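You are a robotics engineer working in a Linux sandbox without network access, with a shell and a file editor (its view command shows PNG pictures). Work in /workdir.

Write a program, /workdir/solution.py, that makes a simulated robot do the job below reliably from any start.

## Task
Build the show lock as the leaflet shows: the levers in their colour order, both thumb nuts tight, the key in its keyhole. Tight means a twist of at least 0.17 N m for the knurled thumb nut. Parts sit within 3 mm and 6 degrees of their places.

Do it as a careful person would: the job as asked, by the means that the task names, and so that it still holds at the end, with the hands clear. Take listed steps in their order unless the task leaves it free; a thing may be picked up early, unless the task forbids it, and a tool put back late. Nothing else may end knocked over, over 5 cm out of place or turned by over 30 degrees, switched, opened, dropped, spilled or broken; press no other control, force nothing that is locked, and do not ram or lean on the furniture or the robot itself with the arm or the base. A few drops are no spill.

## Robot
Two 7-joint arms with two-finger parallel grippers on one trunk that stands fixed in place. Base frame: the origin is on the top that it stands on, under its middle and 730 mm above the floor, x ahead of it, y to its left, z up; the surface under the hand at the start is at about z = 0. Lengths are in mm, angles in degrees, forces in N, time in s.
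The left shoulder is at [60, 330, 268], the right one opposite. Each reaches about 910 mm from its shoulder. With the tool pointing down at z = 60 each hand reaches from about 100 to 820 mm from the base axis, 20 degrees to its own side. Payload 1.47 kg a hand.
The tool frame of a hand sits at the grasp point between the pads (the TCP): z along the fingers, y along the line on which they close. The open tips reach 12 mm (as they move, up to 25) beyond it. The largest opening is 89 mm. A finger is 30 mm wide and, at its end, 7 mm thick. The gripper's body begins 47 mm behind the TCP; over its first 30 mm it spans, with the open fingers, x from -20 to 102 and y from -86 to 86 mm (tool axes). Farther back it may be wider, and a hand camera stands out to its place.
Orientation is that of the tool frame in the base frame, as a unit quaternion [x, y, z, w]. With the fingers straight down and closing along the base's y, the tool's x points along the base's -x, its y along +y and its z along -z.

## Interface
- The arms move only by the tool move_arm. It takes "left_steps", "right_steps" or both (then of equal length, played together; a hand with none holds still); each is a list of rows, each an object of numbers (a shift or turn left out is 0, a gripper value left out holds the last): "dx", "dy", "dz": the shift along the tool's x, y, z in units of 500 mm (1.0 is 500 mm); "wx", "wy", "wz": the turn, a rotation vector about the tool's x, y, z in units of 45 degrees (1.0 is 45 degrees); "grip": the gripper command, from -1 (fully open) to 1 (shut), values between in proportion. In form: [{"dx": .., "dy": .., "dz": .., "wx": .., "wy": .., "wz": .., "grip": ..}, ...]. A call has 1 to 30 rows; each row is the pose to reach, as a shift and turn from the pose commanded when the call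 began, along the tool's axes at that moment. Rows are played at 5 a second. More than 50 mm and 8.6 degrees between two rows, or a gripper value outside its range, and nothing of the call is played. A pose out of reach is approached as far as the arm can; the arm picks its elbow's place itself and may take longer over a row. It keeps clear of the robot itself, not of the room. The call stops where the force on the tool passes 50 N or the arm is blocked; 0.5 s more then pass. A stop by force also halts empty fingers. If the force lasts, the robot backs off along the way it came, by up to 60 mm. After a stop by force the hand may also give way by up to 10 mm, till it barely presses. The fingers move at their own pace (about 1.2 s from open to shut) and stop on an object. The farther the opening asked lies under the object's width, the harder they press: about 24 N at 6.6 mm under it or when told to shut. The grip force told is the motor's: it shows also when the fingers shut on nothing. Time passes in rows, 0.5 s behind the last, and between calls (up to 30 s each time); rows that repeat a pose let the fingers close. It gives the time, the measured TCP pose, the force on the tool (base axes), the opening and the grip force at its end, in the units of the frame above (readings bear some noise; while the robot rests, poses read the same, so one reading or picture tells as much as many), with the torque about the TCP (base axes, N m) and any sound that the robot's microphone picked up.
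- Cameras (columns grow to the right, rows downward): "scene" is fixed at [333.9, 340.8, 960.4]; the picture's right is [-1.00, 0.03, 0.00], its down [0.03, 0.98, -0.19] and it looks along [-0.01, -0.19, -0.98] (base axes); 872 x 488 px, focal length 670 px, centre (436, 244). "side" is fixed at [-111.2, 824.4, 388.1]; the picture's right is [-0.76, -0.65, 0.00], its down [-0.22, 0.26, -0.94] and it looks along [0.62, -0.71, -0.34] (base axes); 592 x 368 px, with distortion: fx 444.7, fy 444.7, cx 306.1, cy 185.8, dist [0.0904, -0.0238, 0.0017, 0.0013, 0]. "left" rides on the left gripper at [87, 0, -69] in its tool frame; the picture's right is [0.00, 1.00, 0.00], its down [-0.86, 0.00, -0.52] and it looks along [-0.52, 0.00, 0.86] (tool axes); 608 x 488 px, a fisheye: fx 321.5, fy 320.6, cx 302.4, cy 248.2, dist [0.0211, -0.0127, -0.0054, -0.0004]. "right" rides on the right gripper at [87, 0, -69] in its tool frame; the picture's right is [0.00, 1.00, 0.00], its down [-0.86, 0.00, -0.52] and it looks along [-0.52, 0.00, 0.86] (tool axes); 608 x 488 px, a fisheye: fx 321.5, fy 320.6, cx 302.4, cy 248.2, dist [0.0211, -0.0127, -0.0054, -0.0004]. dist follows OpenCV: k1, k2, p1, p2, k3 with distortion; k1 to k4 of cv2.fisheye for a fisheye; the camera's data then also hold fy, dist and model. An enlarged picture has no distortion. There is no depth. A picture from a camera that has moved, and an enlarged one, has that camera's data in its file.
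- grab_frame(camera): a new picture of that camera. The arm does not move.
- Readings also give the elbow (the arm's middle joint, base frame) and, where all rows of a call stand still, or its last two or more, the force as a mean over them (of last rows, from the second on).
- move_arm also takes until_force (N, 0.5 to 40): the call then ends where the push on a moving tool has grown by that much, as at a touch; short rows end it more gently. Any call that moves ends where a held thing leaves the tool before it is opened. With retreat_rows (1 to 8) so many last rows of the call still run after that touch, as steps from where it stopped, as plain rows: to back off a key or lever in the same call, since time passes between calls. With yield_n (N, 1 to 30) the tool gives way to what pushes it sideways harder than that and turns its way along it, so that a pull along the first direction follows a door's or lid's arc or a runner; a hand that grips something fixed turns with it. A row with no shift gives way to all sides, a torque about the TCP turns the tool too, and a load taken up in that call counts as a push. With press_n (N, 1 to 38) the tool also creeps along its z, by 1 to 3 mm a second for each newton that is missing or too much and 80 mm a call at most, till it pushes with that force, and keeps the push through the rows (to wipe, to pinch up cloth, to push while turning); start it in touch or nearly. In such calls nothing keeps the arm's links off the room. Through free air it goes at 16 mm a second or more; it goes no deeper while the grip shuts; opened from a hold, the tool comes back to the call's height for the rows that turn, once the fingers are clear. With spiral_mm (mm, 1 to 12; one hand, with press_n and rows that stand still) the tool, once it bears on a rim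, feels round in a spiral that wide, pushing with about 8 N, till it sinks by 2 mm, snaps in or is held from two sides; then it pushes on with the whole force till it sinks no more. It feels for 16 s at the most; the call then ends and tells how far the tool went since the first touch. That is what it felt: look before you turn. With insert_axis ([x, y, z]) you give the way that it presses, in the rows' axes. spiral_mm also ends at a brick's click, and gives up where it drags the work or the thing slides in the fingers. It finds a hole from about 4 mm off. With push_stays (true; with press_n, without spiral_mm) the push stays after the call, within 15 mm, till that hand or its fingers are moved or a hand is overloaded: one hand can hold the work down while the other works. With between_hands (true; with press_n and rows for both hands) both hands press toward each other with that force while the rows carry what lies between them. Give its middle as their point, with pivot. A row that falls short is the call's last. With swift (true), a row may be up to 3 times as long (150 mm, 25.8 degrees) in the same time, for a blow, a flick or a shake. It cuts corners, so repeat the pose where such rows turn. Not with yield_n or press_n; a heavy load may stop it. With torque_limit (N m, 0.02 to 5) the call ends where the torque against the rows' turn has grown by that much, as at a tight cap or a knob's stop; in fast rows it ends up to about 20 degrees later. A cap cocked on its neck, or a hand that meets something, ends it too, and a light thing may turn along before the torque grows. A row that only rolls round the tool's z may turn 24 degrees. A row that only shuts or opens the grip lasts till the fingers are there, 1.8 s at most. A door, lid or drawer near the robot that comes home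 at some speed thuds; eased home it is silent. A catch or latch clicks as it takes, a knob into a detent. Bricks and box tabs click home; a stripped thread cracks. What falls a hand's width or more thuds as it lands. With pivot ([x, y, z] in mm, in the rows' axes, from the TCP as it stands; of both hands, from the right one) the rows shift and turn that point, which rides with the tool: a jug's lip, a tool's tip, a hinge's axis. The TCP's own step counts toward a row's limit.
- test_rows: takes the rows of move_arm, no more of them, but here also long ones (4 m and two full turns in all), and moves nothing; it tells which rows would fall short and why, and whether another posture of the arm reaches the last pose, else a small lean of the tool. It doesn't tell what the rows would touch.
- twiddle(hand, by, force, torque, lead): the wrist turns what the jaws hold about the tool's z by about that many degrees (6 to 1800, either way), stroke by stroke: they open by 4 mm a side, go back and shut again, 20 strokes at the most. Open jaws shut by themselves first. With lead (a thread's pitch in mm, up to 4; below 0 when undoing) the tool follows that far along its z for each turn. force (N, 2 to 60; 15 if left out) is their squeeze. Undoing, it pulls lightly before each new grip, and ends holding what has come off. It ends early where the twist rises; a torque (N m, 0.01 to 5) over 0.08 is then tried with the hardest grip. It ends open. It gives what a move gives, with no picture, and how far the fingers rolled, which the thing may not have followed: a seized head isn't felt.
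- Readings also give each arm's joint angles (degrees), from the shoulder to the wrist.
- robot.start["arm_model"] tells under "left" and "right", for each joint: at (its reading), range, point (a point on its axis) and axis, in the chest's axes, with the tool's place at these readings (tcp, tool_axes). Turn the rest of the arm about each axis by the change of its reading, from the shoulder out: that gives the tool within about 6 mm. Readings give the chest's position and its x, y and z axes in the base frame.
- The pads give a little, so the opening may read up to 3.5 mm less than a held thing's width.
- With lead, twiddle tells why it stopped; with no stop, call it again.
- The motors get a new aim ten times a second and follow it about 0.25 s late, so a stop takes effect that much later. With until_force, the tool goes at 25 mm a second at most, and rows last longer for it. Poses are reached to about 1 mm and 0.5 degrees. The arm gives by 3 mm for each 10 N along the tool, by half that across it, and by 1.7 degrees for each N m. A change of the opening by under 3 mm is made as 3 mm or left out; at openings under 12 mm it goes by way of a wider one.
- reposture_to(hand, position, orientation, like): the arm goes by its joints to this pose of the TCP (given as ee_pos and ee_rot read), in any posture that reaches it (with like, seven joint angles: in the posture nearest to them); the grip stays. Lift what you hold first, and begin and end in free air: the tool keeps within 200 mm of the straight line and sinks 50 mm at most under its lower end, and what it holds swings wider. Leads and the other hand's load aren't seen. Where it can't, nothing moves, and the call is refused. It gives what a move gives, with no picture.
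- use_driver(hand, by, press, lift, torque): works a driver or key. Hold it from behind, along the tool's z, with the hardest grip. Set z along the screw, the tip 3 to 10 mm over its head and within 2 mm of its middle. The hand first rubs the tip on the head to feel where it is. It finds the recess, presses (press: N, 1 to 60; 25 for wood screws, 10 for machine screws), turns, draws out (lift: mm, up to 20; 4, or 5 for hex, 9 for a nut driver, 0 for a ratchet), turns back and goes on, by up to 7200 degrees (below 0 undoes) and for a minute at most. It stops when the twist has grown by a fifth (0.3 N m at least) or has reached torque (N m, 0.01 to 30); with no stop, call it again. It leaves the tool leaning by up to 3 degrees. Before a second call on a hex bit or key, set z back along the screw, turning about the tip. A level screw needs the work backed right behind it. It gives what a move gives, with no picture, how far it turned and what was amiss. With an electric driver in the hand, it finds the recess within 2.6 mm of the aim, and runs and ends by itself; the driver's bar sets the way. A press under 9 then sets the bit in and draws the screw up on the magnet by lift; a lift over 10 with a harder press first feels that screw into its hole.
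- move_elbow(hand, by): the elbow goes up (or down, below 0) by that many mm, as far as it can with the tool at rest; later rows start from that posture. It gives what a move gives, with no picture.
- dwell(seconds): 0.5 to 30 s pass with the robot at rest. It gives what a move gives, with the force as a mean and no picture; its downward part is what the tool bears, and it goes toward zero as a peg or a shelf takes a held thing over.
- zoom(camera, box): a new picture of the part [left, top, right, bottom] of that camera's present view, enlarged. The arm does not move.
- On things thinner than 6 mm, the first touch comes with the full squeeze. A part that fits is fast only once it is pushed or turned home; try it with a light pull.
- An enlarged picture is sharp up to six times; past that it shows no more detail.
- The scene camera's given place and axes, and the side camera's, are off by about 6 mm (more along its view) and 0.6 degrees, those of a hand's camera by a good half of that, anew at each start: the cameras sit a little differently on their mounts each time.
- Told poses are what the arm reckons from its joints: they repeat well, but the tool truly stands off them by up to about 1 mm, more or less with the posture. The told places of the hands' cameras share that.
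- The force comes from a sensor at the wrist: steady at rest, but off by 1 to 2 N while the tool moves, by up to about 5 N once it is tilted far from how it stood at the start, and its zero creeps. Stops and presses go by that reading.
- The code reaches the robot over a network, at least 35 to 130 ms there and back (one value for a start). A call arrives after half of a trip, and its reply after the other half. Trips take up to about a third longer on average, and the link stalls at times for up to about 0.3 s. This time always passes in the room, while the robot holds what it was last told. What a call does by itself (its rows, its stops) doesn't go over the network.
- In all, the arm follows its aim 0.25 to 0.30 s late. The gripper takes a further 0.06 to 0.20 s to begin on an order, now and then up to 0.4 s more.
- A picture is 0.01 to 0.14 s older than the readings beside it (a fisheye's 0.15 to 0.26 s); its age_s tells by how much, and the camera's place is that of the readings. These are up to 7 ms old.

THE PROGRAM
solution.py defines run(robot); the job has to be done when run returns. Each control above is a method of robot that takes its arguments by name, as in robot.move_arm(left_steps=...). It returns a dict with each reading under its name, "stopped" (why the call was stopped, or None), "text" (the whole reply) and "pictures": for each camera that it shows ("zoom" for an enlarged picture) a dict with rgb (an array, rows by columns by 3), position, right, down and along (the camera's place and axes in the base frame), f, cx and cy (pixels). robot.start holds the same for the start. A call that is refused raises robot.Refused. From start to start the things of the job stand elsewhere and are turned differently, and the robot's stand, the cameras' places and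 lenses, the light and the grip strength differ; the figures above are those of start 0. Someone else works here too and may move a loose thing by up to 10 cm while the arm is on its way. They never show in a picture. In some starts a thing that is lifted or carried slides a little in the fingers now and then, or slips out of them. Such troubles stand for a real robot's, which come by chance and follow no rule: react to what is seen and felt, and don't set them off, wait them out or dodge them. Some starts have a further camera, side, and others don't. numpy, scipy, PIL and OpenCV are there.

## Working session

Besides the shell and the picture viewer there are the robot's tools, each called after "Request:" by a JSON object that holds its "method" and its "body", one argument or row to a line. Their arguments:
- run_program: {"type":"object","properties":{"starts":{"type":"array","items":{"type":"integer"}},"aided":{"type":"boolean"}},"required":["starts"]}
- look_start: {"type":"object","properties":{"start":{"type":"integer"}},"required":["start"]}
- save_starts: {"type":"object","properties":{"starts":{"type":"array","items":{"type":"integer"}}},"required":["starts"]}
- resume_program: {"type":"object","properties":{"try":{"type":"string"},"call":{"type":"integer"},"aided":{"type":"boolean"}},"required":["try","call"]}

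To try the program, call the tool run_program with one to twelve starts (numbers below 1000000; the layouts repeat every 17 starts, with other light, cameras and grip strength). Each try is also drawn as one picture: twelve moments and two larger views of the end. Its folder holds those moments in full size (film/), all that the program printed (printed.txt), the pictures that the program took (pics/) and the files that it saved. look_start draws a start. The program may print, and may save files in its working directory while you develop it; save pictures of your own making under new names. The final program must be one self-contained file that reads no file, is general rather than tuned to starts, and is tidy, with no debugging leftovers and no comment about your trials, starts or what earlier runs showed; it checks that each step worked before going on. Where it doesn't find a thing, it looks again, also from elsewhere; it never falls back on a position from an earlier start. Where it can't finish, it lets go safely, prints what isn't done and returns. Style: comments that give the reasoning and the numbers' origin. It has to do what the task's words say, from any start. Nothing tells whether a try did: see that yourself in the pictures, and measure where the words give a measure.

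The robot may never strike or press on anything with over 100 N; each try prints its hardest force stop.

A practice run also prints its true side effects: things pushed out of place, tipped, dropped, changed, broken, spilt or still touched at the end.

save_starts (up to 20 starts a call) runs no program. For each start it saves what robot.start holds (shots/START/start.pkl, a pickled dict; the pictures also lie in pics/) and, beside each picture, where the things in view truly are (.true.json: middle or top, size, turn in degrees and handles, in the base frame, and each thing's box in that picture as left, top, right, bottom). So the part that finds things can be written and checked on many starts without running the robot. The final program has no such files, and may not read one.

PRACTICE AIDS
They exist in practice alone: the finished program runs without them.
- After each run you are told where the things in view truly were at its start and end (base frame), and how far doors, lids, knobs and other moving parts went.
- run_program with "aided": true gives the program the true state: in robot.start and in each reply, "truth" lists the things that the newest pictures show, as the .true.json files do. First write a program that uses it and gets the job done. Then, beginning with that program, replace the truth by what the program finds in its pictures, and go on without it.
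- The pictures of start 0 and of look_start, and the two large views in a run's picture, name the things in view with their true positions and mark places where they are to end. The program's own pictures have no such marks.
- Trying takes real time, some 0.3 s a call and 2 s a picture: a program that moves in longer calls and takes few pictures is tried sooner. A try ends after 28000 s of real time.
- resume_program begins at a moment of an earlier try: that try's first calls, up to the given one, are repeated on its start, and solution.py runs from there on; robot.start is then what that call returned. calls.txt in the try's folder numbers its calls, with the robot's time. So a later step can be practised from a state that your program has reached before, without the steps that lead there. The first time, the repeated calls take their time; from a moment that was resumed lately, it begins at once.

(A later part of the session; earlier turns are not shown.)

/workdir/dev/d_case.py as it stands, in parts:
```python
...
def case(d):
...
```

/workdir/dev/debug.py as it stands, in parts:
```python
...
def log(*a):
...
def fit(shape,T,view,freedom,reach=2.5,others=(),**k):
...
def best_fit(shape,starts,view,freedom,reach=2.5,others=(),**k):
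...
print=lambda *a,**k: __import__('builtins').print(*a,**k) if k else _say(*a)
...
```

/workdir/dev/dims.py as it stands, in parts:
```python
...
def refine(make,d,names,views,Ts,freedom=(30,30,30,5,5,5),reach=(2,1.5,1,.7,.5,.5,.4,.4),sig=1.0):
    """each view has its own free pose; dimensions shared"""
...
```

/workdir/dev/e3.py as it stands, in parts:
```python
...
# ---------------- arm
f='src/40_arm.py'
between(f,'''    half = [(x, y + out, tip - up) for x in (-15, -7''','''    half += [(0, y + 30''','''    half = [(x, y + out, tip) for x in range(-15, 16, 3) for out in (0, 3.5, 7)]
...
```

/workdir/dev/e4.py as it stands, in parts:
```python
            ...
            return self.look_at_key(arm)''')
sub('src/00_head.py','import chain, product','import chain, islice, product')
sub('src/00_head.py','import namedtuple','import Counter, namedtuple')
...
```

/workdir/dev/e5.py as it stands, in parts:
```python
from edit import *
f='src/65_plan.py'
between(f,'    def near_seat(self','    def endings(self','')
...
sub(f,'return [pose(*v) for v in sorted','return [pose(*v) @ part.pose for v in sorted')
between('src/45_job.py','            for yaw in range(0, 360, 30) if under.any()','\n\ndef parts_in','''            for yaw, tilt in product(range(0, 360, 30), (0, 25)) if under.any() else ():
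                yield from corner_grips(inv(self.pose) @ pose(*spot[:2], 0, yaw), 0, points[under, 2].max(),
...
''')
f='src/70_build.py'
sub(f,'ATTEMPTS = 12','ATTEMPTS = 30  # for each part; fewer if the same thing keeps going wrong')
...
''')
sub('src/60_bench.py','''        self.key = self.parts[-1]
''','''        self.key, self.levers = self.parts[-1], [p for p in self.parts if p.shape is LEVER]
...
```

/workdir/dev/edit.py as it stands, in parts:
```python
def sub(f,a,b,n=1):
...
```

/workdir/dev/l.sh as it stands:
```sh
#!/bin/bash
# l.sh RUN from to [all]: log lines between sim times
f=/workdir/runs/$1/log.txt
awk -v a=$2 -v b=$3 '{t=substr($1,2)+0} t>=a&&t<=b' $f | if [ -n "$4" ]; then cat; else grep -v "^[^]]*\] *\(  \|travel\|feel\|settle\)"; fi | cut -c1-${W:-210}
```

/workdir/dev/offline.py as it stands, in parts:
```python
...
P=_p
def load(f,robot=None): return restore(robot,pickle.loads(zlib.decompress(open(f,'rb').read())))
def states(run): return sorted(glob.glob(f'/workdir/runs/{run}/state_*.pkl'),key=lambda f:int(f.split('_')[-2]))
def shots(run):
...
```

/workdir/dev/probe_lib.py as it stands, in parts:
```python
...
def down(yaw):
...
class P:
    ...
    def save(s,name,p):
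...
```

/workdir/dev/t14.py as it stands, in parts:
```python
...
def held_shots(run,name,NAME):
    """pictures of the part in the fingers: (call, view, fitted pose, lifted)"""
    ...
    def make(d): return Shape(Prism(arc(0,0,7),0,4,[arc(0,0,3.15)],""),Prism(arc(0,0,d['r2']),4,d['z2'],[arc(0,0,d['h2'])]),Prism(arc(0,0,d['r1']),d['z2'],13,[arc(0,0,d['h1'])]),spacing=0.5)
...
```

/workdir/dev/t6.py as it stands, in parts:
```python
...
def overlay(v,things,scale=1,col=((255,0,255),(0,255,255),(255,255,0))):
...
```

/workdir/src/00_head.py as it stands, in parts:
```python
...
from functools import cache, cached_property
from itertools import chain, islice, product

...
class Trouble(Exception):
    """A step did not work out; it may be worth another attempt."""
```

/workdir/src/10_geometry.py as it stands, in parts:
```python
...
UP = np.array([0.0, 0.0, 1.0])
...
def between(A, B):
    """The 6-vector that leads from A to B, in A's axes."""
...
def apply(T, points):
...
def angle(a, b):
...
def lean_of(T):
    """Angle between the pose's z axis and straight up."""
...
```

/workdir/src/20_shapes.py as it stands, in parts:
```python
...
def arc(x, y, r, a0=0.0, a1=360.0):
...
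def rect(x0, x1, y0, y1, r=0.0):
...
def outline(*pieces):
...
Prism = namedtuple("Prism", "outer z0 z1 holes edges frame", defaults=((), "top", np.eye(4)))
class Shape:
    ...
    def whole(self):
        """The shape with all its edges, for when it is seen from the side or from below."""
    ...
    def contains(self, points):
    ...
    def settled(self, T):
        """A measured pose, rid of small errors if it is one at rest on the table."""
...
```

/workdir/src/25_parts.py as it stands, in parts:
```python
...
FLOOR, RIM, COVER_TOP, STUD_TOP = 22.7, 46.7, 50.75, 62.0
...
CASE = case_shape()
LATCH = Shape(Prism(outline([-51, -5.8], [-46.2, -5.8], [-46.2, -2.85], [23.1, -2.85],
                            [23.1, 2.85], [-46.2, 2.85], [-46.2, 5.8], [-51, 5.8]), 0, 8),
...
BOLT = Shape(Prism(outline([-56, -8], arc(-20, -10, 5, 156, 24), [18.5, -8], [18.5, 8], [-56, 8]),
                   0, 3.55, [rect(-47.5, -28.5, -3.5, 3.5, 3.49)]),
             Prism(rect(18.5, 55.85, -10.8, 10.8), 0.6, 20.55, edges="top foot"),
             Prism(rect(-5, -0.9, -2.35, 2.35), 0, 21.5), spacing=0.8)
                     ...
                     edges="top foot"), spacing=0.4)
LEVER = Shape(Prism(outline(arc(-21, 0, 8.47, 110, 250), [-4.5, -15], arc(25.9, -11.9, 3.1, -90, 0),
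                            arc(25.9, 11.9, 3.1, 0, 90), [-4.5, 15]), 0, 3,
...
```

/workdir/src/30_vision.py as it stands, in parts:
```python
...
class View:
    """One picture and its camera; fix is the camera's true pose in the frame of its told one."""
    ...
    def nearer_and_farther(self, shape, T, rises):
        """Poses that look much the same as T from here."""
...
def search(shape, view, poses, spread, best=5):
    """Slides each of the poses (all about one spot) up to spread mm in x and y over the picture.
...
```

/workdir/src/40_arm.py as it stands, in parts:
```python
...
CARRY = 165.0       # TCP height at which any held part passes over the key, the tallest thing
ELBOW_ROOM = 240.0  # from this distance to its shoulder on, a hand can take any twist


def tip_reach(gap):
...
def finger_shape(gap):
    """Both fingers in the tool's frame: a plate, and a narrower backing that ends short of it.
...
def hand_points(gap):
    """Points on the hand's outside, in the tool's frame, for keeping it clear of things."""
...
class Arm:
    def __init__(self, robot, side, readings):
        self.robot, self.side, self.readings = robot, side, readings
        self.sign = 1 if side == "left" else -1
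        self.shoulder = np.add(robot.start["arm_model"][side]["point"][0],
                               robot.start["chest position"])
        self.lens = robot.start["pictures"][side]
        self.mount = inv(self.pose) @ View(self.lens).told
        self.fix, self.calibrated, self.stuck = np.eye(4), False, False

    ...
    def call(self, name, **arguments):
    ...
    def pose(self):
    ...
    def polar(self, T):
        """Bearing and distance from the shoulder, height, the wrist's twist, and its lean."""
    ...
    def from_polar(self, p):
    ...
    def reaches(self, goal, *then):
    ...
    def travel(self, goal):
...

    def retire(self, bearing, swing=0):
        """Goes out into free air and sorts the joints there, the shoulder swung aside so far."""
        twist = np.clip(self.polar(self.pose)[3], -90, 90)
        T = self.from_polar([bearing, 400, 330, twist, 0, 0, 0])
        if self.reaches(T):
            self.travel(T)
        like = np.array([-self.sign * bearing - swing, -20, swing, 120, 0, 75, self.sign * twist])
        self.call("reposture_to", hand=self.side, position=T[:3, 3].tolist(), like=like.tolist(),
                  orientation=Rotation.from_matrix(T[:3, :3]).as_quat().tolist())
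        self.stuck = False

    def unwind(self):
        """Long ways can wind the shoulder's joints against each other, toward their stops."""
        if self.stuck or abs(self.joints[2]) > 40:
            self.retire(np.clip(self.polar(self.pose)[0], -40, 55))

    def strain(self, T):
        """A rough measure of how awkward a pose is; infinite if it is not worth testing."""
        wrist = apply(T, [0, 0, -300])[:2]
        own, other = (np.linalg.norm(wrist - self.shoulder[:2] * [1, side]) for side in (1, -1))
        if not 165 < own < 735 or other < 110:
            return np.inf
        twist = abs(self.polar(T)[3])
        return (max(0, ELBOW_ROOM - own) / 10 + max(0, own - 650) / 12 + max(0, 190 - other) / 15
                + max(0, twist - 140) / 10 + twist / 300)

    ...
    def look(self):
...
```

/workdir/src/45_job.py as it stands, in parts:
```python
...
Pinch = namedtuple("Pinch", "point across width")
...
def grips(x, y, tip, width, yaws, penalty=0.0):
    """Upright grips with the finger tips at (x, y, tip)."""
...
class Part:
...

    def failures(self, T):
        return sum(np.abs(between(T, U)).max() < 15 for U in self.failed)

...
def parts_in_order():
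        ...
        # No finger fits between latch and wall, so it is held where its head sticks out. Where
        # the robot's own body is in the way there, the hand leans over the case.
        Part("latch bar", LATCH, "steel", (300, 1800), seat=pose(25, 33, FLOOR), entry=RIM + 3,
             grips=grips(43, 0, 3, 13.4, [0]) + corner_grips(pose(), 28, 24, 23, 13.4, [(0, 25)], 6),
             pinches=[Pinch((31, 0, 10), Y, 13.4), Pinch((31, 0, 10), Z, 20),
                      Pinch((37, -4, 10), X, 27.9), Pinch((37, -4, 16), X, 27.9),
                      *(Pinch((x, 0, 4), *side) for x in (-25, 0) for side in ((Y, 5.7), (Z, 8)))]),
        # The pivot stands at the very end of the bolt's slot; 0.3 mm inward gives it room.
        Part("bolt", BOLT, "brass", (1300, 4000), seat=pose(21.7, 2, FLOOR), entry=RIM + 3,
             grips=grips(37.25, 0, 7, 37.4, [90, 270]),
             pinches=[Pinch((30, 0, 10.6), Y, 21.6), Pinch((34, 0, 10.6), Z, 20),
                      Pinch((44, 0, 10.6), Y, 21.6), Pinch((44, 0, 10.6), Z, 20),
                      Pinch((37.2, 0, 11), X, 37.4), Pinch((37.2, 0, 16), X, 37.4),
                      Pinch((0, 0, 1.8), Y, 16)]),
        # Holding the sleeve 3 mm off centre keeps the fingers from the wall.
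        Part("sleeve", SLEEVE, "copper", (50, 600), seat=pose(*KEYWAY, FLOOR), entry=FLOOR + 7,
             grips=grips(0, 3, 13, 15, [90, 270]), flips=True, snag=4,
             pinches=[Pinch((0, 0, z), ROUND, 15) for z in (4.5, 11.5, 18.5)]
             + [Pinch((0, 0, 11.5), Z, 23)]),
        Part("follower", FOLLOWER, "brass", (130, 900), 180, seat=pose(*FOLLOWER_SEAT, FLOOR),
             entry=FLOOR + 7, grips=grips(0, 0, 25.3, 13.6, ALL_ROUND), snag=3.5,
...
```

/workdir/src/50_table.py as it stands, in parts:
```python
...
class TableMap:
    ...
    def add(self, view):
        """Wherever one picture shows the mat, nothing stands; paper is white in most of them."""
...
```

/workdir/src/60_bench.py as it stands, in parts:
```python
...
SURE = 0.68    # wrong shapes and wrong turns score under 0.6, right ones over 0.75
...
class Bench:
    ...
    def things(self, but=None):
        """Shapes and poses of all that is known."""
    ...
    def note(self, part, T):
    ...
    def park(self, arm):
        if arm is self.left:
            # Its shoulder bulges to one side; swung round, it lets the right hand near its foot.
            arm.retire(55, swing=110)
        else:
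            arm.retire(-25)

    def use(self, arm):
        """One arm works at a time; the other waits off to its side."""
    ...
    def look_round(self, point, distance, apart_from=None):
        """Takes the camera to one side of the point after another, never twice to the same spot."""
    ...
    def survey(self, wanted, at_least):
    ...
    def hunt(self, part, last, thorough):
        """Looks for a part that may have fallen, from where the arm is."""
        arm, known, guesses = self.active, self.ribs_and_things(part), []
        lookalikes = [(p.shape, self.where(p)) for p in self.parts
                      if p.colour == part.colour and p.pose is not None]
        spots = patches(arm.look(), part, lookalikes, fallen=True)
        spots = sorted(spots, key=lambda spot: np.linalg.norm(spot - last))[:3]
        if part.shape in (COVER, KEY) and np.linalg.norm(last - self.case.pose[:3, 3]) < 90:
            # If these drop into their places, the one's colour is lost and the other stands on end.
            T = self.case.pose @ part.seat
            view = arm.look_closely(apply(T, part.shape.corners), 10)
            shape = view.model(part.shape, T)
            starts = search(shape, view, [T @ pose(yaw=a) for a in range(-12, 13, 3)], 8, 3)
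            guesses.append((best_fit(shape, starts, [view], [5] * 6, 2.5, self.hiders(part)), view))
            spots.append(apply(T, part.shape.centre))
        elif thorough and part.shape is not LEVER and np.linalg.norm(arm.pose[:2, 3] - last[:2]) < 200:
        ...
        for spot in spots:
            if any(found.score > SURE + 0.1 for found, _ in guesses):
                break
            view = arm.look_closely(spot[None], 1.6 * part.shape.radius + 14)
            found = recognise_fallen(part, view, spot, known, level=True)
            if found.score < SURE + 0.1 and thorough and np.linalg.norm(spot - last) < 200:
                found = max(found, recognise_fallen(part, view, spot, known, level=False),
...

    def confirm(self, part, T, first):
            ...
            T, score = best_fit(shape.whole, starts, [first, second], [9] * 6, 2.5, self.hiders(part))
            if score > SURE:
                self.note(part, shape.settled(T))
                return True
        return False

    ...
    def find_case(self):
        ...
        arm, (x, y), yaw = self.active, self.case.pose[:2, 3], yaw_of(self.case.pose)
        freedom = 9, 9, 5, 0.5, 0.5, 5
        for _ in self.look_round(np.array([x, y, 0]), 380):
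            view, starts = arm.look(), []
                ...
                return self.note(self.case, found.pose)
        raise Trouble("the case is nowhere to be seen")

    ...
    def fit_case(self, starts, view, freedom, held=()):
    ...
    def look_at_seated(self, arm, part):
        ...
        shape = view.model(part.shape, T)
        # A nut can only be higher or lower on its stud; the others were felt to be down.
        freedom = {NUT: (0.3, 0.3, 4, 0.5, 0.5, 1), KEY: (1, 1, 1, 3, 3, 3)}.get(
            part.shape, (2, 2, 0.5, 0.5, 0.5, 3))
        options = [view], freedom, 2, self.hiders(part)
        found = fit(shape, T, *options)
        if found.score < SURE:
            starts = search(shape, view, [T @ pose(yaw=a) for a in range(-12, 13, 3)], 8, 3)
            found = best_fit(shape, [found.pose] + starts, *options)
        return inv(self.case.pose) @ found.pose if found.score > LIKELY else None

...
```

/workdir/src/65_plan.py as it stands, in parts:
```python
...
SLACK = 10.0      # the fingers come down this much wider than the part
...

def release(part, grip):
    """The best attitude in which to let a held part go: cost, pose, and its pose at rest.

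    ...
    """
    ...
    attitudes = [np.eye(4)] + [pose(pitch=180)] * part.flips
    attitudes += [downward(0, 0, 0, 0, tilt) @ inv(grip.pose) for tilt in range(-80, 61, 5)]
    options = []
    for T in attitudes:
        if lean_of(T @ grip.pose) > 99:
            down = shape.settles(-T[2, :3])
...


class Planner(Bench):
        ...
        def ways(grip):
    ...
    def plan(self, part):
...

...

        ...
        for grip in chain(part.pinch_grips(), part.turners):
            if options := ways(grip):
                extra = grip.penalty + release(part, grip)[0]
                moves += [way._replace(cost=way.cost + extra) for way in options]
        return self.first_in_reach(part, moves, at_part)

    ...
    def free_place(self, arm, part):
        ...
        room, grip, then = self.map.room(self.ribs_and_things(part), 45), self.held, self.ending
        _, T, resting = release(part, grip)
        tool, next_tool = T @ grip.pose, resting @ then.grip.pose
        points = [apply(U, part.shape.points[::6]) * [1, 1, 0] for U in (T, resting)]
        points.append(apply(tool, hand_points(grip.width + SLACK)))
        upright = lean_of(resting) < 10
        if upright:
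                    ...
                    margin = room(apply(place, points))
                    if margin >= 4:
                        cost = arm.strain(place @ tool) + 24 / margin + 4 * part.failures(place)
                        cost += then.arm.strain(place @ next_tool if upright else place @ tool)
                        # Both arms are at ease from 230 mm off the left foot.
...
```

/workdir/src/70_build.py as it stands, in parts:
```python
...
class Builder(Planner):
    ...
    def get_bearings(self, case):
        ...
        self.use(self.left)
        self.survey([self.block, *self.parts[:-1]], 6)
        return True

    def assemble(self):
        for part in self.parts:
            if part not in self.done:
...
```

```bash
cd /workdir/dev && cat > t16.py <<'EOF'
from t14 import *
V=[];T=[];V2=[];T2=[]
for s in (3,6,8,9,11,12,13,14,15,16):
    for c,v,U,lifted,tool,gap in held_shots(f'018_start{s}','bolt','BOLT'):
        if lean_of(tool)>175:
            f=fit(BOLT,U,[v],(3,3,3,3,3,3),1.5)
            (V2 if lifted else V).append(v); (T2 if lifted else T).append(f.pose)
            if not lifted: print(s,c,P(f.pose),round(f.score,2),Rotation.from_matrix(f.pose[:3,:3]).as_euler('ZYX',degrees=True)[1:],gap)
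pickle.dump(0,open('/tmp/x.pkl','wb'))
Image.fromarray(np.hstack([overlay(v,[(BOLT,U)]) for v,U in [(V[0],T[0]),(V2[1],T2[1]),(V2[-3],T2[-3])]])).save('/tmp/k.png')
EOF
python3 t16.py
```

```text
3 192 (212.2,303.2,-1.8 y-3.5 l1.3) 0.98 [ 0.45 -1.18] 38.0
6 253 (299.9,341.9,-1.6 y-90.9 l0.7) 0.92 [ 0.27 -0.66] 37.8
8 139 (232.1,251.2,-1.5 y-1.2 l1.1) 0.97 [ 0.35 -1.08] 38.0
9 254 (320.3,259.3,-1.3 y-0.9 l1.2) 0.98 [ 0.56 -1.06] 38.0
11 139 (202.6,-5.7,-1.7 y99.9 l0.6) 0.93 [0.27 0.58] 37.8
12 337 (191.7,314.9,-1.9 y4.0 l0.8) 0.97 [0.47 0.71] 38.1
12 362 (200.8,87.9,-1.9 y-176.7 l1.2) 0.78 [0.41 1.17] 38.1
13 159 (296.1,231.2,-1.6 y-171.5 l0.4) 0.97 [ 0.36 -0.14] 38.1
13 213 (285.3,227.0,-1.4 y-170.5 l1.2) 0.98 [0.4  1.15] 38.1
14 178 (174.9,237.2,-1.6 y-13.4 l1.3) 0.99 [0.26 1.31] 38.1
15 157 (354.1,49.4,-1.2 y88.7 l1.3) 0.96 [0.14 1.28] 38.1
16 151 (222.3,137.5,-1.3 y107.5 l0.4) 0.93 [0.3  0.18] 38.0
16 293 (223.4,191.6,-1.6 y-176.6 l1.3) 0.98 [0.36 1.29] 38.0
```

View /tmp/k.png

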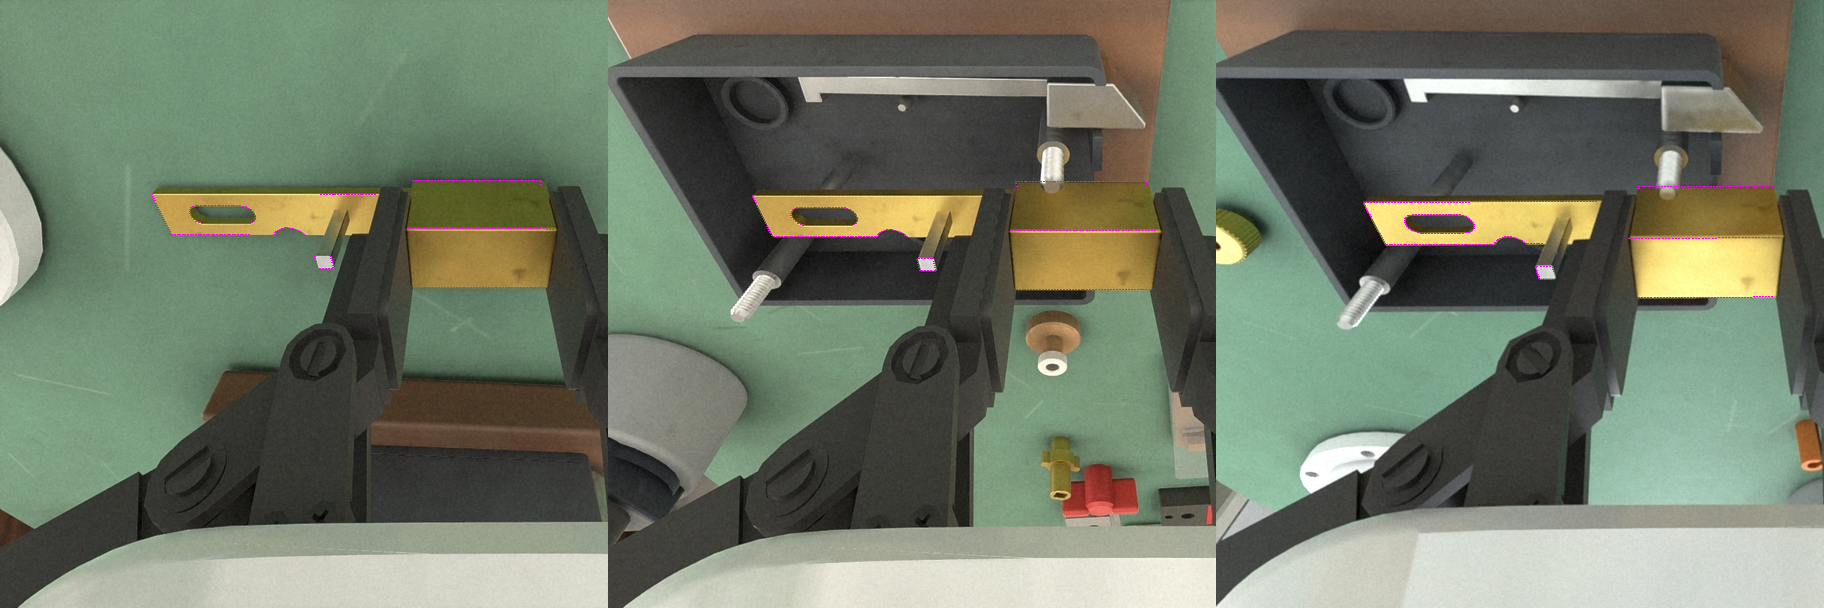

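```bash
cd /workdir/dev && cat > t17.py <<'EOF'
from t14 import *
def table_shots(run,NAME):
    """hover and pre-lift pictures"""
    sh=shots(run); b=load(states(run)[-1]); out=[]; lines=open(f'/workdir/runs/{run}/log.txt').read().split('\n'); n=9; side='left'; gap=None
    for i,l in enumerate(lines):
        m=re.search(r'\] plan === .* gap ([\d.]+)',l)
        if m: n=0; gap=float(m[1]); seen=set()
        if '] travel ' in l: side=l.split()[3]
        m=re.match(r'\[\d+s c(\d+)\]   fit '+NAME+r' ([\d.]+) \(([-\d.]+),([-\d.]+),([-\d.]+) y([-\d.]+) l([\d.]+)',l)
        if m and n<2 and m[1] not in seen:
            seen.add(m[1]); n+=1; c=int(m[1]); sc,x,y,z,yaw,lean=map(float,m.groups()[1:])
            if sc<.75 or lean>3: continue
            g=gap
            if n==2:
                mm=[re.search(r'gap ([\d.]+)',k) for k in lines[i:i+3] if f'c{c}] look_at_held' in k]
                if not mm: continue
                g=float(mm[0][1])
            p=pic(sh[c]); arm=getattr(b,side); tool=View(p).told@inv(arm.mount)
            out.append((c,View(p,arm.fix,[(finger_shape(g),tool)]),pose(x,y,z,yaw),n))
    return out
S=(3,6,8,9,11,12,13,14,15,16)
def collect(NAME,shape,z0=0):
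    V=[];T=[];N=[]
    for s in S:
        for c,v,U,n in table_shots(f'018_start{s}',NAME):
            if abs(U[2,3]-z0)<2: V.append(v);T.append(U);N.append((s,n))
    return V,T,N
if __name__=='__main__':
  for NAME,z0 in (('LATCH',0),('BOLT',0),('SLEEVE',0),('FOLLOWER',0),('LEVER',18),('COLLAR',18),('NUT',0)):
    shape=globals()[NAME]; V,T,N=collect(NAME,shape,z0)
    R=[]
    for v,U in zip(V,T):
        f=fit(shape,U,[v],(5,5,5,.05,.05,3),1.0); R.append((f.pose[2,3]-z0,f.score))
    R=np.array(R); N=np.array(N)
    for n in (1,2):
        r=R[N[:,1]==n]; print(NAME,n,len(r),'z',r[:,0].mean().round(2),r[:,0].std().round(2),'score',r[:,1].mean().round(2),' by start',[float(R[(N[:,1]==n)&(N[:,0]==s),0].mean().round(1)) for s in S])
EOF
python3 t17.py 2>/dev/null
```

```text
LATCH 1 13 z -0.66 0.61 score 0.9  by start [-2.2, -0.7, -1.3, -0.4, 0.5, -0.5, -0.5, -1.2, -0.5, -0.4]
LATCH 2 11 z -0.64 0.22 score 0.96  by start [-1.2, -0.5, -0.7, -0.5, -0.7, -0.8, -0.6, -0.7, -0.5, -0.5]
BOLT 1 16 z -1.02 0.31 score 0.98  by start [-1.0, -0.9, -1.1, -1.2, -1.4, -0.8, -0.7, -0.9, -1.3, -1.1]
BOLT 2 13 z -1.22 0.43 score 0.88  by start [-0.7, -1.5, -1.5, -0.9, -1.6, -1.3, -1.5, -1.5, -1.0, -0.8]
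SLEEVE 1 14 z -0.96 0.41 score 0.99  by start [-1.4, -0.8, -1.0, -0.9, -1.1, -1.4, -1.4, 0.1, -0.6, -1.2]
SLEEVE 2 11 z -0.43 0.28 score 0.94  by start [-0.8, -0.6, -0.4, -0.1, -0.4, -0.6, -0.6, 0.0, -0.4, -0.8]
FOLLOWER 1 11 z 0.64 0.31 score 0.97  by start [0.9, 0.1, 0.8, 1.1, 0.4, 0.5, 0.3, 0.9, 0.7, 0.9]
FOLLOWER 2 11 z 0.65 0.81 score 0.9  by start [-0.5, 1.0, 1.3, 1.3, 1.6, -0.4, -0.4, 1.2, 1.3, 1.0]
LEVER 1 50 z 0.39 0.26 score 0.93  by start [0.6, -0.0, 0.3, 0.4, 0.5, 0.3, 0.7, 0.4, 0.4, 0.2]
LEVER 2 50 z 0.19 0.19 score 0.93  by start [0.0, -0.0, 0.3, 0.3, 0.2, 0.1, 0.2, 0.2, 0.4, 0.2]
COLLAR 1 11 z 0.01 0.23 score 1.0  by start [-0.4, 0.0, -0.0, -0.1, 0.3, 0.2, -0.1, 0.4, 0.2, -0.3]
COLLAR 2 11 z -0.43 0.21 score 0.98  by start [-0.9, -0.6, -0.4, -0.2, -0.3, -0.3, -0.6, -0.2, -0.4, -0.4]
NUT 1 24 z -0.03 0.39 score 0.9  by start [-0.0, -0.6, 0.2, 0.6, -0.2, -0.2, -0.4, -0.1, 0.1, 0.0]
NUT 2 19 z 0.19 0.25 score 0.98  by start [0.0, -0.1, 0.1, 0.5, 0.1, 0.1, -0.1, 0.5, 0.3, 0.5]
```

```bash
cd /workdir/dev && cat > t18.py <<'EOF'
from t17 import *
def go(NAME,make,d,z0=0,fr=(3,3,.25,.05,.05,3)):
    V,T,N=collect(NAME,None,z0); T2=[]
    for v,U in zip(V,T):
        c=apply(U,make(d).centre); W=v.nearer_and_farther(make(d),U,[z0-U[2,3]])[0]; T2.append(W)
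    d,Ts=refine(make,d,list(d),V,T2,freedom=fr,reach=(.9,.8,.7,.6,.5,.4,.35,.3,.3,.3))
    s=make(d); R=np.array([(f.pose[2,3]-z0,f.score,*between(U,f.pose)[3:5]) for v,U in zip(V,Ts) for f in [fit(s,U,[v],(5,5,5,2,2,3),1.0)]]); N=np.array(N)
    for n in (1,2): r=R[N[:,1]==n]; print('  ',n,'mean',r.mean(0),'std',r.std(0))
    return d
def bolt(d):
    g=type('G',(),d)
    return Shape(Prism(outline([g.x0,-g.w],arc(g.nx,-g.w-2,g.nr,156,24),[g.x1,-g.w],[g.x1,g.w],[g.x0,g.w]),0,g.zp,[rect(g.s0,g.s1,-g.sw,g.sw,g.sw-.01)]),
      Prism(rect(g.x1,g.x2,-g.hw,g.hw),g.zb,g.zh,edges="top foot"),Prism(rect(g.t0,g.t1,-g.tw,g.tw),0,g.zt),spacing=0.8)
go('BOLT',bolt,dict(x0=-56,w=8,nx=-20,nr=5,x1=18.5,zp=3.55,s0=-47.5,s1=-28.5,sw=3.5,x2=55.85,hw=10.8,zb=.6,zh=20.55,t0=-5,t1=-.9,tw=2.35,zt=21.5))
def latch(d):
    g=type('G',(),d)
    return Shape(Prism(outline([g.x0,-g.tw],[g.x1,-g.tw],[g.x1,-g.w],[g.x2,-g.w],[g.x2,g.w],[g.x1,g.w],[g.x1,g.tw],[g.x0,g.tw]),0,g.zb),
      Prism(outline([g.x2,-g.hw],[g.x3,-g.hw],[g.x3,g.ny],[g.x4,g.hw],[g.x2,g.hw]),0,g.zh),spacing=0.7)
go('LATCH',latch,dict(x0=-51,x1=-46.2,x2=23.1,x3=51,x4=41,tw=5.8,w=2.85,hw=6.7,ny=-5.1,zb=8,zh=20))
def sleeve(d):
    g=type('G',(),d)
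    return Shape(Prism(outline(arc(0,0,g.r,-72.1,252.1),arc(0,0,g.h,233,-53)),g.z0,g.z1,edges="top foot"),spacing=0.4)
go('SLEEVE',sleeve,dict(r=7.5,h=3.85,z0=0,z1=23))
def foll(d):
    g=type('G',(),d)
    return Shape(Prism(arc(0,0,g.r0),g.z0,g.z1,edges="foot"),Prism(outline(arc(0,0,g.r1,-71.3,71.3),arc(0,g.ey,g.er,0,180),arc(0,0,g.r1,108.7,251.3),arc(0,-g.ey,g.er,180,360)),g.z1,g.z2,edges="top foot"),Prism(arc(0,0,g.r2),g.z2,g.z3,[rect(-g.q,g.q,-g.q,g.q)]),spacing=0.5)
go('FOLLOWER',foll,dict(r0=6.7,z0=0,z1=9.3,r1=9.5,ey=11,er=3.05,z2=16.2,r2=6.8,z3=32,q=4))
EOF
python3 t18.py 2>&1 | tail -20
```

```text
med miss 0.032 x0=-55.63(0.28) w=7.93(0.01) nx=-19.89(0.27) nr=4.95(0.01) x1=18.25(0.27) zp=3.78(0.14) s0=-47.17(0.28) s1=-28.35(0.27) sw=3.48(0.01) x2=55.57(0.28) hw=10.80(0.01) zb=1.44(0.15) zh=20.39(0.13) t0=-4.99(0.27) t1=-0.93(0.27) tw=2.34(0.02) zt=21.28(0.13)
   1 mean [-0.16  0.98 -0.    0.16] std [0.29 0.03 0.29 0.2 ]
   2 mean [-0.09  0.98  0.13 -0.06] std [0.27 0.05 0.32 0.09]
med miss 0.039 x0=-50.85(0.36) x1=-46.20(0.36) x2=23.15(0.36) x3=50.80(0.37) x4=40.80(0.37) tw=5.89(0.01) w=2.93(0.00) hw=6.83(0.01) ny=-4.99(0.06) zb=7.63(0.16) zh=19.61(0.14)
   1 mean [-0.16  0.98  0.06  0.42] std [0.77 0.03 0.34 0.79]
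   2 mean [-0.07  0.97  0.09 -0.44] std [0.33 0.04 0.34 0.33]
med miss 0.027 r=7.46(0.01) h=3.82(0.01) z0=0.24(0.22) z1=23.10(0.18)
   1 mean [ 0.03  0.99 -0.01 -0.03] std [0.36 0.   0.1  0.07]
   2 mean [-0.    0.95 -0.03 -0.04] std [0.23 0.03 0.55 0.15]
med miss 0.040 r0=6.84(0.04) z0=0.56(0.24) z1=9.45(0.22) r1=9.47(0.01) ey=11.09(0.03) er=3.04(0.02) z2=16.40(0.21) r2=6.83(0.01) z3=32.01(0.18) q=4.07(0.01)
   1 mean [ 0.23  0.97 -0.   -0.04] std [0.37 0.01 0.12 0.15]
   2 mean [ 0.53  0.95 -0.09  0.62] std [0.59 0.03 0.71 0.69]
```

```bash
cd /workdir && W=200 dev/l.sh 018_start14 700 721 all | grep -v "fit\|recognise" | cut -c1-150 | head -40
```

```text
[702s c545]   test: left hand would fall short: row 26, 27, 28, 29, 30 (row 26: the arm would meet the robot's body; short by 78.0
[703s c547]   test: left hand would fall short: row 26, 27, 28, 29, 30 (row 26: the arm would meet the robot's body; short by 73.0
[703s c548]   test: left hand would fall short: row 26, 27 (row 26: the arm would meet the robot's body; short by 11.0 mm and 0.0 
[703s c549]   test: left hand would fall short: row 26, 27, 28, 29 (row 26: the arm would meet the robot's body; short by 14.0 mm 
[704s c551]   test: left hand would fall short: row 26, 27, 28, 29, 30 (row 26: the arm would meet the robot's body; short by 62.0
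[706s c553]   test: left hand would fall short: row 26, 27, 28, 29 (row 26: the arm would meet the robot's body; short by 22.0 mm 
[706s c554]   test: left hand would fall short: row 26, 27, 28, 29 (row 26: the arm would meet the robot's body; short by 17.0 mm 
[706s c555]   test: left hand would fall short: row 28, 29 (row 28: the arm would meet the robot's body; short by 9.0 mm and 0.0 d
[706s c556]   test: left hand would fall short: row 26, 27, 28, 29, 30 (row 26: the arm would meet the robot's body; short by 76.0
[706s c557]   test: left hand would fall short: row 26, 27, 28, 29 (row 26: the arm would meet the robot's body; short by 31.0 mm 
[706s c558]   test: left hand would fall short: row 26, 27, 28, 29, 30 (row 26: the arm would meet the robot's body; short by 81.0
[706s c559]   test: left hand would fall short: row 26, 27, 28, 29 (row 26: the arm would meet the robot's body; short by 26.0 mm 
[706s c560]   test: left hand would fall short: row 26, 27, 28, 29 (row 26: the arm would meet the robot's body; short by 18.0 mm 
[706s c561]   test: left hand would fall short: row 26, 27, 28, 29 (row 26: the arm would meet the robot's body; short by 27.0 mm 
[706s c562]   test: left hand would fall short: row 26, 27, 28, 29 (row 26: the arm would meet the robot's body; short by 43.0 mm 
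[706s c563]   test: left hand would fall short: row 26, 27, 28, 29 (row 26: the arm would meet the robot's body; short by 21.0 mm 
[706s c564]   test: left hand would fall short: row 26, 27, 28, 29 (row 26: the arm would meet the robot's body; short by 50.0 mm 
[706s c565]   test: left hand would fall short: row 26, 27, 28, 29 (row 26: the arm would meet the robot's body; short by 21.0 mm 
[706s c566]   test: left hand would fall short: row 26, 27, 28, 29 (row 26: the arm would meet the robot's body; short by 48.0 mm 
[706s c567]   test: left hand would fall short: row 26, 27, 28, 29 (row 26: the arm would meet the robot's body; short by 31.0 mm 
[706s c568]   test: left hand would fall short: row 26, 27, 28, 29 (row 26: the arm would meet the robot's body; short by 33.0 mm 
[708s c570]   test: left hand would fall short: row 26, 27, 28, 29 (row 26: the arm would meet the robot's body; short by 56.0 mm 
[708s c571]   test: left hand would fall short: row 26, 27, 28, 29, 30 (row 26: the arm would meet the robot's body; short by 75.0
[709s c573]   test: left hand would fall short: row 26, 27, 28, 29 (row 26: the arm would meet the robot's body; short by 40.0 mm 
[710s c575]   test: left hand would fall short: row 26, 27, 28, 29 (row 26: the arm would meet the robot's body; short by 49.0 mm 
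[710s c576]   test: left hand would fall short: row 26, 27, 28, 29 (row 26: the arm would meet the robot's body; short by 49.0 mm 
[710s c577]   test: left hand would fall short: row 26, 27, 28, 29, 30 (row 26: the arm would meet the robot's body; short by 80.0
[710s c578]   test: left hand would fall short: row 24, 25, 26, 27, 28 (row 24: the arm would meet the robot's body; short by 61.0
[712s c580]   test: left hand would fall short: row 26, 27, 28, 29 (row 26: the arm would meet the robot's body; short by 36.0 mm 
[712s c581]   test: left hand would fall short: row 26, 27, 28, 29 (row 26: the arm would meet the robot's body; short by 9.0 mm a
[712s c582]   test: left hand would fall short: row 26, 27, 28, 29 (row 26: the arm would meet the robot's body; short by 26.0 mm 
[712s c583]   test: left hand would fall short: row 25, 26, 27, 28 (row 25: the arm would meet the robot's body; short by 49.0 mm 
[712s c584]   test: left hand would fall short: row 26, 27, 28, 29 (row 26: the arm would meet the robot's body; short by 53.0 mm 
[712s c585]   test: left hand would fall short: row 26, 27, 28, 29 (row 26: the arm would meet the robot's body; short by 36.0 mm 
[713s c587]   test: left hand would fall short: row 24, 25, 26, 27, 28 (row 24: the arm would meet the robot's body; short by 75.0
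[713s c588]   test: left hand would fall short: row 26, 27, 28, 29 (row 26: the arm would meet the robot's body; short by 56.0 mm 
[713s c589]   test: left hand would fall short: row 26, 27, 28, 29 (row 26: the arm would meet the robot's body; short by 54.0 mm 
[713s c590]   test: left hand would fall short: row 26, 27, 28, 29 (row 26: the arm would meet the robot's body; short by 61.0 mm 
[713s c591]   test: left hand would fall short: row 26, 27, 28, 29 (row 26: the arm would meet the robot's body; short by 51.0 mm 
[713s c592]   test: left hand would fall short: row 26, 27, 28, 29, 30 (row 26: the arm would meet the robot's body; short by 80.0
```

```bash
cd /workdir && W=200 dev/l.sh 018_start14 670 703 all | grep -v "fit\|recognise" | cut -c1-170 | grep -v "short by [2-9][0-9]" | tail -8; grep "^ *5[34][0-9] " runs/018_start14/calls.txt | cut -c1-100 | tail -12
```

```text
[698s c498]   test: left hand would fall short: row 28, 30 (row 28: the arm would meet the robot's body; short by 3.0 mm and 0.0 d
[698s c503]   test: left hand would fall short: row 26, 27, 28, 29 (row 26: the arm would meet the robot's body; short by 17.0 mm 
[698s c528]   test: left hand would fall short: row 26, 27 (row 26: the arm would meet the robot's body; short by 8.0 mm and 0.0 d
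[698s c530]   test: left hand would fall short: row 26, 27, 28, 29 (row 26: the arm would meet the robot's body; short by 17.0 mm 
[698s c537]   test: left hand would fall short: row 28, 29, 30 (row 28: the arm would meet the robot's body; short by 9.0 mm and 0
[698s c542]   test: left hand would fall short: row 26, 27, 28, 29 (row 26: the arm would meet the robot's body; short by 17.0 mm 
[703s c548]   test: left hand would fall short: row 26, 27 (row 26: the arm would meet the robot's body; short by 11.0 mm and 0.0 
[703s c549]   test: left hand would fall short: row 26, 27, 28, 29 (row 26: the arm would meet the robot's body; short by 14.0 mm 
538 700.6 s test_rows
539 700.7 s test_rows
540 700.7 s test_rows
541 700.8 s test_rows
542 700.8 s test_rows
543 700.9 s test_rows
544 702.0 s move_arm
545 702.1 s test_rows
546 703.2 s move_arm
547 703.3 s test_rows
548 703.3 s test_rows
549 703.4 s test_rows
```

```bash
cd /workdir/dev && python3 - <<'EOF'
from edit import *
# --- dimensions
between('src/25_parts.py','LATCH = Shape(','LEVER = Shape(','''LATCH = Shape(Prism(outline([-50.85, -5.9], [-46.2, -5.9], [-46.2, -2.93], [23.15, -2.93],
                            [23.15, 2.93], [-46.2, 2.93], [-46.2, 5.9], [-50.85, 5.9]), 0, 7.65),
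              Prism(outline([23.15, -6.83], [50.8, -6.83], [50.8, -5], [40.8, 6.83], [23.15, 6.83]),
                    0, 19.6), spacing=0.7)
BOLT = Shape(Prism(outline([-55.6, -7.93], arc(-19.9, -9.93, 4.95, 156, 24), [18.25, -7.93],
                           [18.25, 7.93], [-55.6, 7.93]),
                   0, 3.75, [rect(-47.17, -28.35, -3.48, 3.48, 3.47)]),
             Prism(rect(18.25, 55.57, -10.8, 10.8), 1.4, 20.35, edges="top foot"),
             Prism(rect(-5, -0.93, -2.35, 2.35), 0, 21.25), spacing=0.8)
FOLLOWER = Shape(Prism(arc(0, 0, 6.83), 0.4, 9.45, edges="foot"),
                 Prism(outline(arc(0, 0, 9.47, -71.3, 71.3), arc(0, 11.1, 3.05, 0, 180),
                               arc(0, 0, 9.47, 108.7, 251.3), arc(0, -11.1, 3.05, 180, 360)),
                       9.45, 16.4, edges="top foot"),
                 Prism(arc(0, 0, 6.83), 16.4, 32, [rect(-4.07, 4.07, -4.07, 4.07)]), spacing=0.5)
SLEEVE = Shape(Prism(outline(arc(0, 0, 7.46, -72.1, 252.1), arc(0, 0, 3.82, 233, -53)), 0.2, 23.1,
                     edges="top foot"), spacing=0.4)
''')
sub('src/45_job.py','seat=pose(21.7, 2, FLOOR)','seat=pose(21.4, 2, FLOOR)')
sub('src/45_job.py','grips(37.25, 0, 7, 37.4, [90, 270])','grips(36.9, 0, 7, 37.4, [90, 270])')
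sub('src/45_job.py','Pinch((37.2, 0, 11), X, 37.4), Pinch((37.2, 0, 16), X, 37.4)','Pinch((36.9, 0, 11), X, 37.4), Pinch((36.9, 0, 16), X, 37.4)')
# --- arm
between('src/40_arm.py','    def retire(','    def unwind(','''    def retire(self, bearing, swung=False):
        """Goes out into free air and sorts the joints there; the left shoulder may swing round."""
        twist = 0 if swung else np.clip(self.polar(self.pose)[3], -90, 90)
        T = self.from_polar([bearing, 400, 330, twist, 0, 0, 0])
        if self.reaches(T):
            self.travel(T)
        like = SWUNG if swung else [-self.sign * float(bearing), -20, 0, 120, 0, 75, self.sign * twist]
        self.call("reposture_to", hand=self.side, position=T[:3, 3].tolist(), like=like,
                  orientation=Rotation.from_matrix(T[:3, :3]).as_quat().tolist())
        self.stuck = False

''')
sub('src/40_arm.py','''ELBOW_ROOM = 240.0  # from this distance to its shoulder on, a hand can take any twist
''','''ELBOW_ROOM = 240.0  # from this distance to its shoulder on, a hand can take any twist
SWUNG = [-150, 44, 121, 113, -37, 94, 33]  # joints of the left arm with its elbow behind it
''')
sub('src/40_arm.py','''        self.sign = 1 if side == "left" else -1
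''','''        self.sign = 1 if side == "left" else -1
        # The right forearm passes over other people's things, so it must not come down low.
        self.most_tilt = 71 if side == "left" else 46
''')
sub('src/40_arm.py','''        if not 165 < own < 735 or other < 110:
            return np.inf
''','''        # If the tool points far outward, the wrist flips over and the elbow drops.
        tilt, outward = 180 - lean_of(T), 90 - angle(T[:3, 2], (T[:3, 3] - self.shoulder) * [1, 1, 0])
        if (not 165 < own < 735 or other < 110 or tilt > self.most_tilt
                or outward > (40 if tilt < 46 else 15)):
            return np.inf
''')
sub('src/60_bench.py','arm.retire(55, swing=110)','arm.retire(55, swung=True)')
# --- plan
sub('src/65_plan.py','def release(part, grip):','def release(arm, part, grip):')
sub('src/65_plan.py','for tilt in range(-80, 61, 5)]','for tilt in range(-70, 61, 5)]')
sub('src/65_plan.py','if lean_of(T @ grip.pose) > 99:','if 180 - lean_of(T @ grip.pose) < arm.most_tilt:')
sub('src/65_plan.py','''            if options := ways(grip):
                extra = grip.penalty + release(part, grip)[0]
                moves += [way._replace(cost=way.cost + extra) for way in options]
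''','''            moves += [way._replace(cost=way.cost + grip.penalty + release(way.arm, part, grip)[0])
                      for way in ways(grip)]
''')
sub('src/65_plan.py','_, T, resting = release(part, grip)','_, T, resting = release(arm, part, grip)')
sub('src/65_plan.py','''        points.append(apply(tool, hand_points(grip.width + SLACK)))
''','''        # What stands about may be taller than assumed, so the wrist keeps well above it.
        hand = hand_points(grip.width + SLACK)
        points.append(apply(tool, hand) - np.outer(hand[:, 2] < -120, 60 * UP))
''')
sub('src/65_plan.py','''                    if margin >= 4:
                        cost = arm.strain(place @ tool) + 24 / margin + 4 * part.failures(place)
''','''                    if margin >= 4 and (cost := arm.strain(place @ tool)) < np.inf:
                        cost += 24 / margin + 4 * part.failures(place, within=50)
''')
sub('src/45_job.py','''    def failures(self, T):
        return sum(np.abs(between(T, U)).max() < 15 for U in self.failed)''','''    def failures(self, T, within=15):
        return sum(np.abs(between(T, U)).max() < within for U in self.failed)''')
# --- bench
sub('src/60_bench.py','''        spots = sorted(spots, key=lambda spot: np.linalg.norm(spot - last))[:3]
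''','''        # The case's board can pass for copper or brass, so patches on it get a turn of their own.
        spots = sorted(spots, key=lambda spot: np.linalg.norm(spot - last))
        on_case = CASE.contains(apply(inv(self.case.pose), np.reshape(spots, (-1, 3))) * [1, 1, 0] + UP)
        spots = [*islice(compress(spots, ~on_case), 3), *islice(compress(spots, on_case), 2)]
''')
sub('src/00_head.py','from itertools import chain, islice, product','from itertools import chain, compress, islice, product')
sub('src/60_bench.py','''            if any(found.score > SURE + 0.1 for found, _ in guesses):
                break
''','')
sub('src/60_bench.py','''            if found.score < SURE + 0.1 and thorough and np.linalg.norm(spot - last) < 200:''','''            if found.score < SURE + 0.1 and thorough and np.linalg.norm(spot - last) < 120:''')
sub('src/60_bench.py','''            if score > SURE:
                self.note(part, shape.settled(T))
''','''            # A shape that has only latched on to the edges of another thing is sunk in that thing.
            core = apply(T, shape.whole.points - 1.5 * shape.whole.outward)
            sunk = max(other.contains(apply(inv(U), core)).mean() for other, U in self.things(part))
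            if score > SURE and sunk < 0.25:
                self.note(part, shape.settled(T))
''')
between('src/60_bench.py','        freedom = 9, 9, 5, 0.5, 0.5, 5\n','        raise Trouble("the case is nowhere','''        for _ in self.look_round(np.array([x, y, 0]), 340):
            view, starts = arm.look(), []
            for dx, dy in product((-75, 0, 75), repeat=2):
                poses = [pose(x + dx, y + dy, 0, yaw + a) for a in np.arange(-80, 81, 2.5)]
                starts += search(CASE, view, poses, 40, 2)
            found = max((self.fit_case([T], view, (9, 9, 5, 0.5, 0.5, 5)) for T in starts),
                        key=lambda f: f.score)
            if found.score > SURE:
                self.case_lost = False
                return self.note(self.case, found.pose)
''')
sub('src/60_bench.py','''        found = fit(shape, T, *options)
        if found.score < SURE:
            starts = search(shape, view, [T @ pose(yaw=a) for a in range(-12, 13, 3)], 8, 3)
            found = best_fit(shape, [found.pose] + starts, *options)
        return inv''','''        leans = (0, 2, 4, 6) if part is self.key else (0,)
        found = best_fit(shape, [T @ pose(roll=lean) for lean in leans], *options)
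        if found.score < SURE:
            starts = search(shape, view, [T @ pose(yaw=a) for a in range(-12, 13, 3)], 8, 3)
            found = best_fit(shape, [found.pose] + starts, *options)
        return inv''')
sub('src/60_bench.py','''        # A nut can only be higher or lower on its stud; the others were felt to be down.
''','''        # A nut can only be higher or lower on its stud, and the key may lean toward its bit.
''')
sub('src/70_build.py','''        self.survey([self.block, *self.parts[:-1]], 6)
        return True
''','''        self.survey([self.block, *self.parts[:-1]], 6)
        # The empty case shows the most edges, so the other camera is calibrated now as well.
        self.use(self.right)
        return True
''')
EOF
grep -n "release(" *.py | head; cat t7.py | head -60
```

```text
e4.py:223:                extra = grip.penalty + release(part, grip)[0]
e4.py:254:        _, T, resting = release(part, grip)
t10.py:6:    c,T,rest=release(p,g)
from offline import *
import time
b=load(states('014_start3')[0])
Arm.reaches=lambda s,*a:True
Arm.set_gap=lambda s,g:None
Bench.use=lambda s,a:None
def show(p,T):
    for k in range(4):
        b.note(p,T); t=time.time()
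        try: r=b.plan(p)
        except Trouble as e: print('   ',p.name,P(T),e); return
        if r is None: print('   NO PLAN',P(p.pose)); return
        if r.target is not None: print('   ',p.name,P(p.pose),'direct',r.arm.side,r.arm.polar(p.pose@r.grip.pose).round(),r.arm.polar(b.case.pose@r.target@r.grip.pose).round()); return
        b.held=r.grip
        try: A,T=b.free_place(r.arm,p)
        except Trouble as e: print(e); return
        b.held=None
        print('   ',p.name,P(p.pose),r.arm.side,f'cost {r.cost:.1f} w{r.grip.width} pen{r.grip.penalty:.1f}',r.arm.polar(p.pose@r.grip.pose).round()[2:],'->',r.arm.polar(A@r.grip.pose).round()[2:],'drop %.1f'%p.shape.lowest(A),f'lean {lean_of(A):.0f}->{lean_of(T):.0f}',f'{time.time()-t:.1f}s')
n={p.name.split()[0]:p for p in b.parts}
print([(p.name,P(p.pose)) for p in b.parts[:4]+b.parts[11:]])
for k in ('latch','bolt','sleeve','follower'): n[k].pose=None
n['key'].last_seen=np.zeros(3)
for name,d in (('sleeve',(0,1,0)),('follower',(1,0,0)),('follower',(.9,.4,.16)),('follower',(0,0,1)),('nut',(0,0,1)),('nut',(1,0,0)),('latch',(0,1,0)),('latch',(0,-1,0)),('latch',(0,0,1)),('bolt',(0,1,0)),('bolt',(0,0,1)),('collar',(1,0,0)),('red',(0,0,1)),('red',(0,0,-1)),('key',(1,0,0)),('key',(-1,0,0))):
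    if len(sys.argv)>1 and name not in sys.argv: continue
    p=n[name]; old=p.pose; print(name,d); show(p,p.shape.laid(pose(300,330,0,30),p.shape.settles(np.array(d,float)))); p.pose=old
```

```bash
cd /workdir/dev && time python3 t7.py 2>&1 | cut -c1-200
```

```text
[('latch bar', '(321.0,375.4,0.0 y-110.6 l0.1)'), ('bolt', '(212.3,304.4,-0.7 y-3.2 l0.4)'), ('sleeve', '(208.8,47.9,-0.3 y95.2 l0.1)'), ('follower', '(236.6,-110.4,0.1 y61.6 l0.2)'), ('nut', '(381.2,
sleeve (0, 1, 0)
Traceback (most recent call last):
  File "/workdir/dev/t7.py", line 25, in <module>
    p=n[name]; old=p.pose; print(name,d); show(p,p.shape.laid(pose(300,330,0,30),p.shape.settles(np.array(d,float)))); p.pose=old
                                          ~~~~^^^^^^^^^^^^^^^^^^^^^^^^^^^^^^^^^^^^^^^^^^^^^^^^^^^^^^^^^^^^^^^^^^^^^^^
  File "/workdir/dev/t7.py", line 10, in show
    try: r=b.plan(p)
           ~~~~~~^^^
  File "/workdir/src/65_plan.py", line 118, in plan
    ways, endings = self.approaches(part), list(self.endings(part))
                                           ~~~~^^^^^^^^^^^^^^^^^^^^
  File "/workdir/src/65_plan.py", line 59, in endings
    cost = 1.5 * arm.strain(T) + grip.penalty + 4 * part.failures(T)
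                 ~~~~~~~~~~^^^
  File "/workdir/src/40_arm.py", line 226, in strain
    if (not 165 < own < 735 or other < 110 or tilt > self.most_tilt
                                                     ^^^^^^^^^^^^^^
AttributeError: 'Arm' object has no attribute 'most_tilt'
real	0m0.822s
user	0m0.821s
sys	0m0.167s
```

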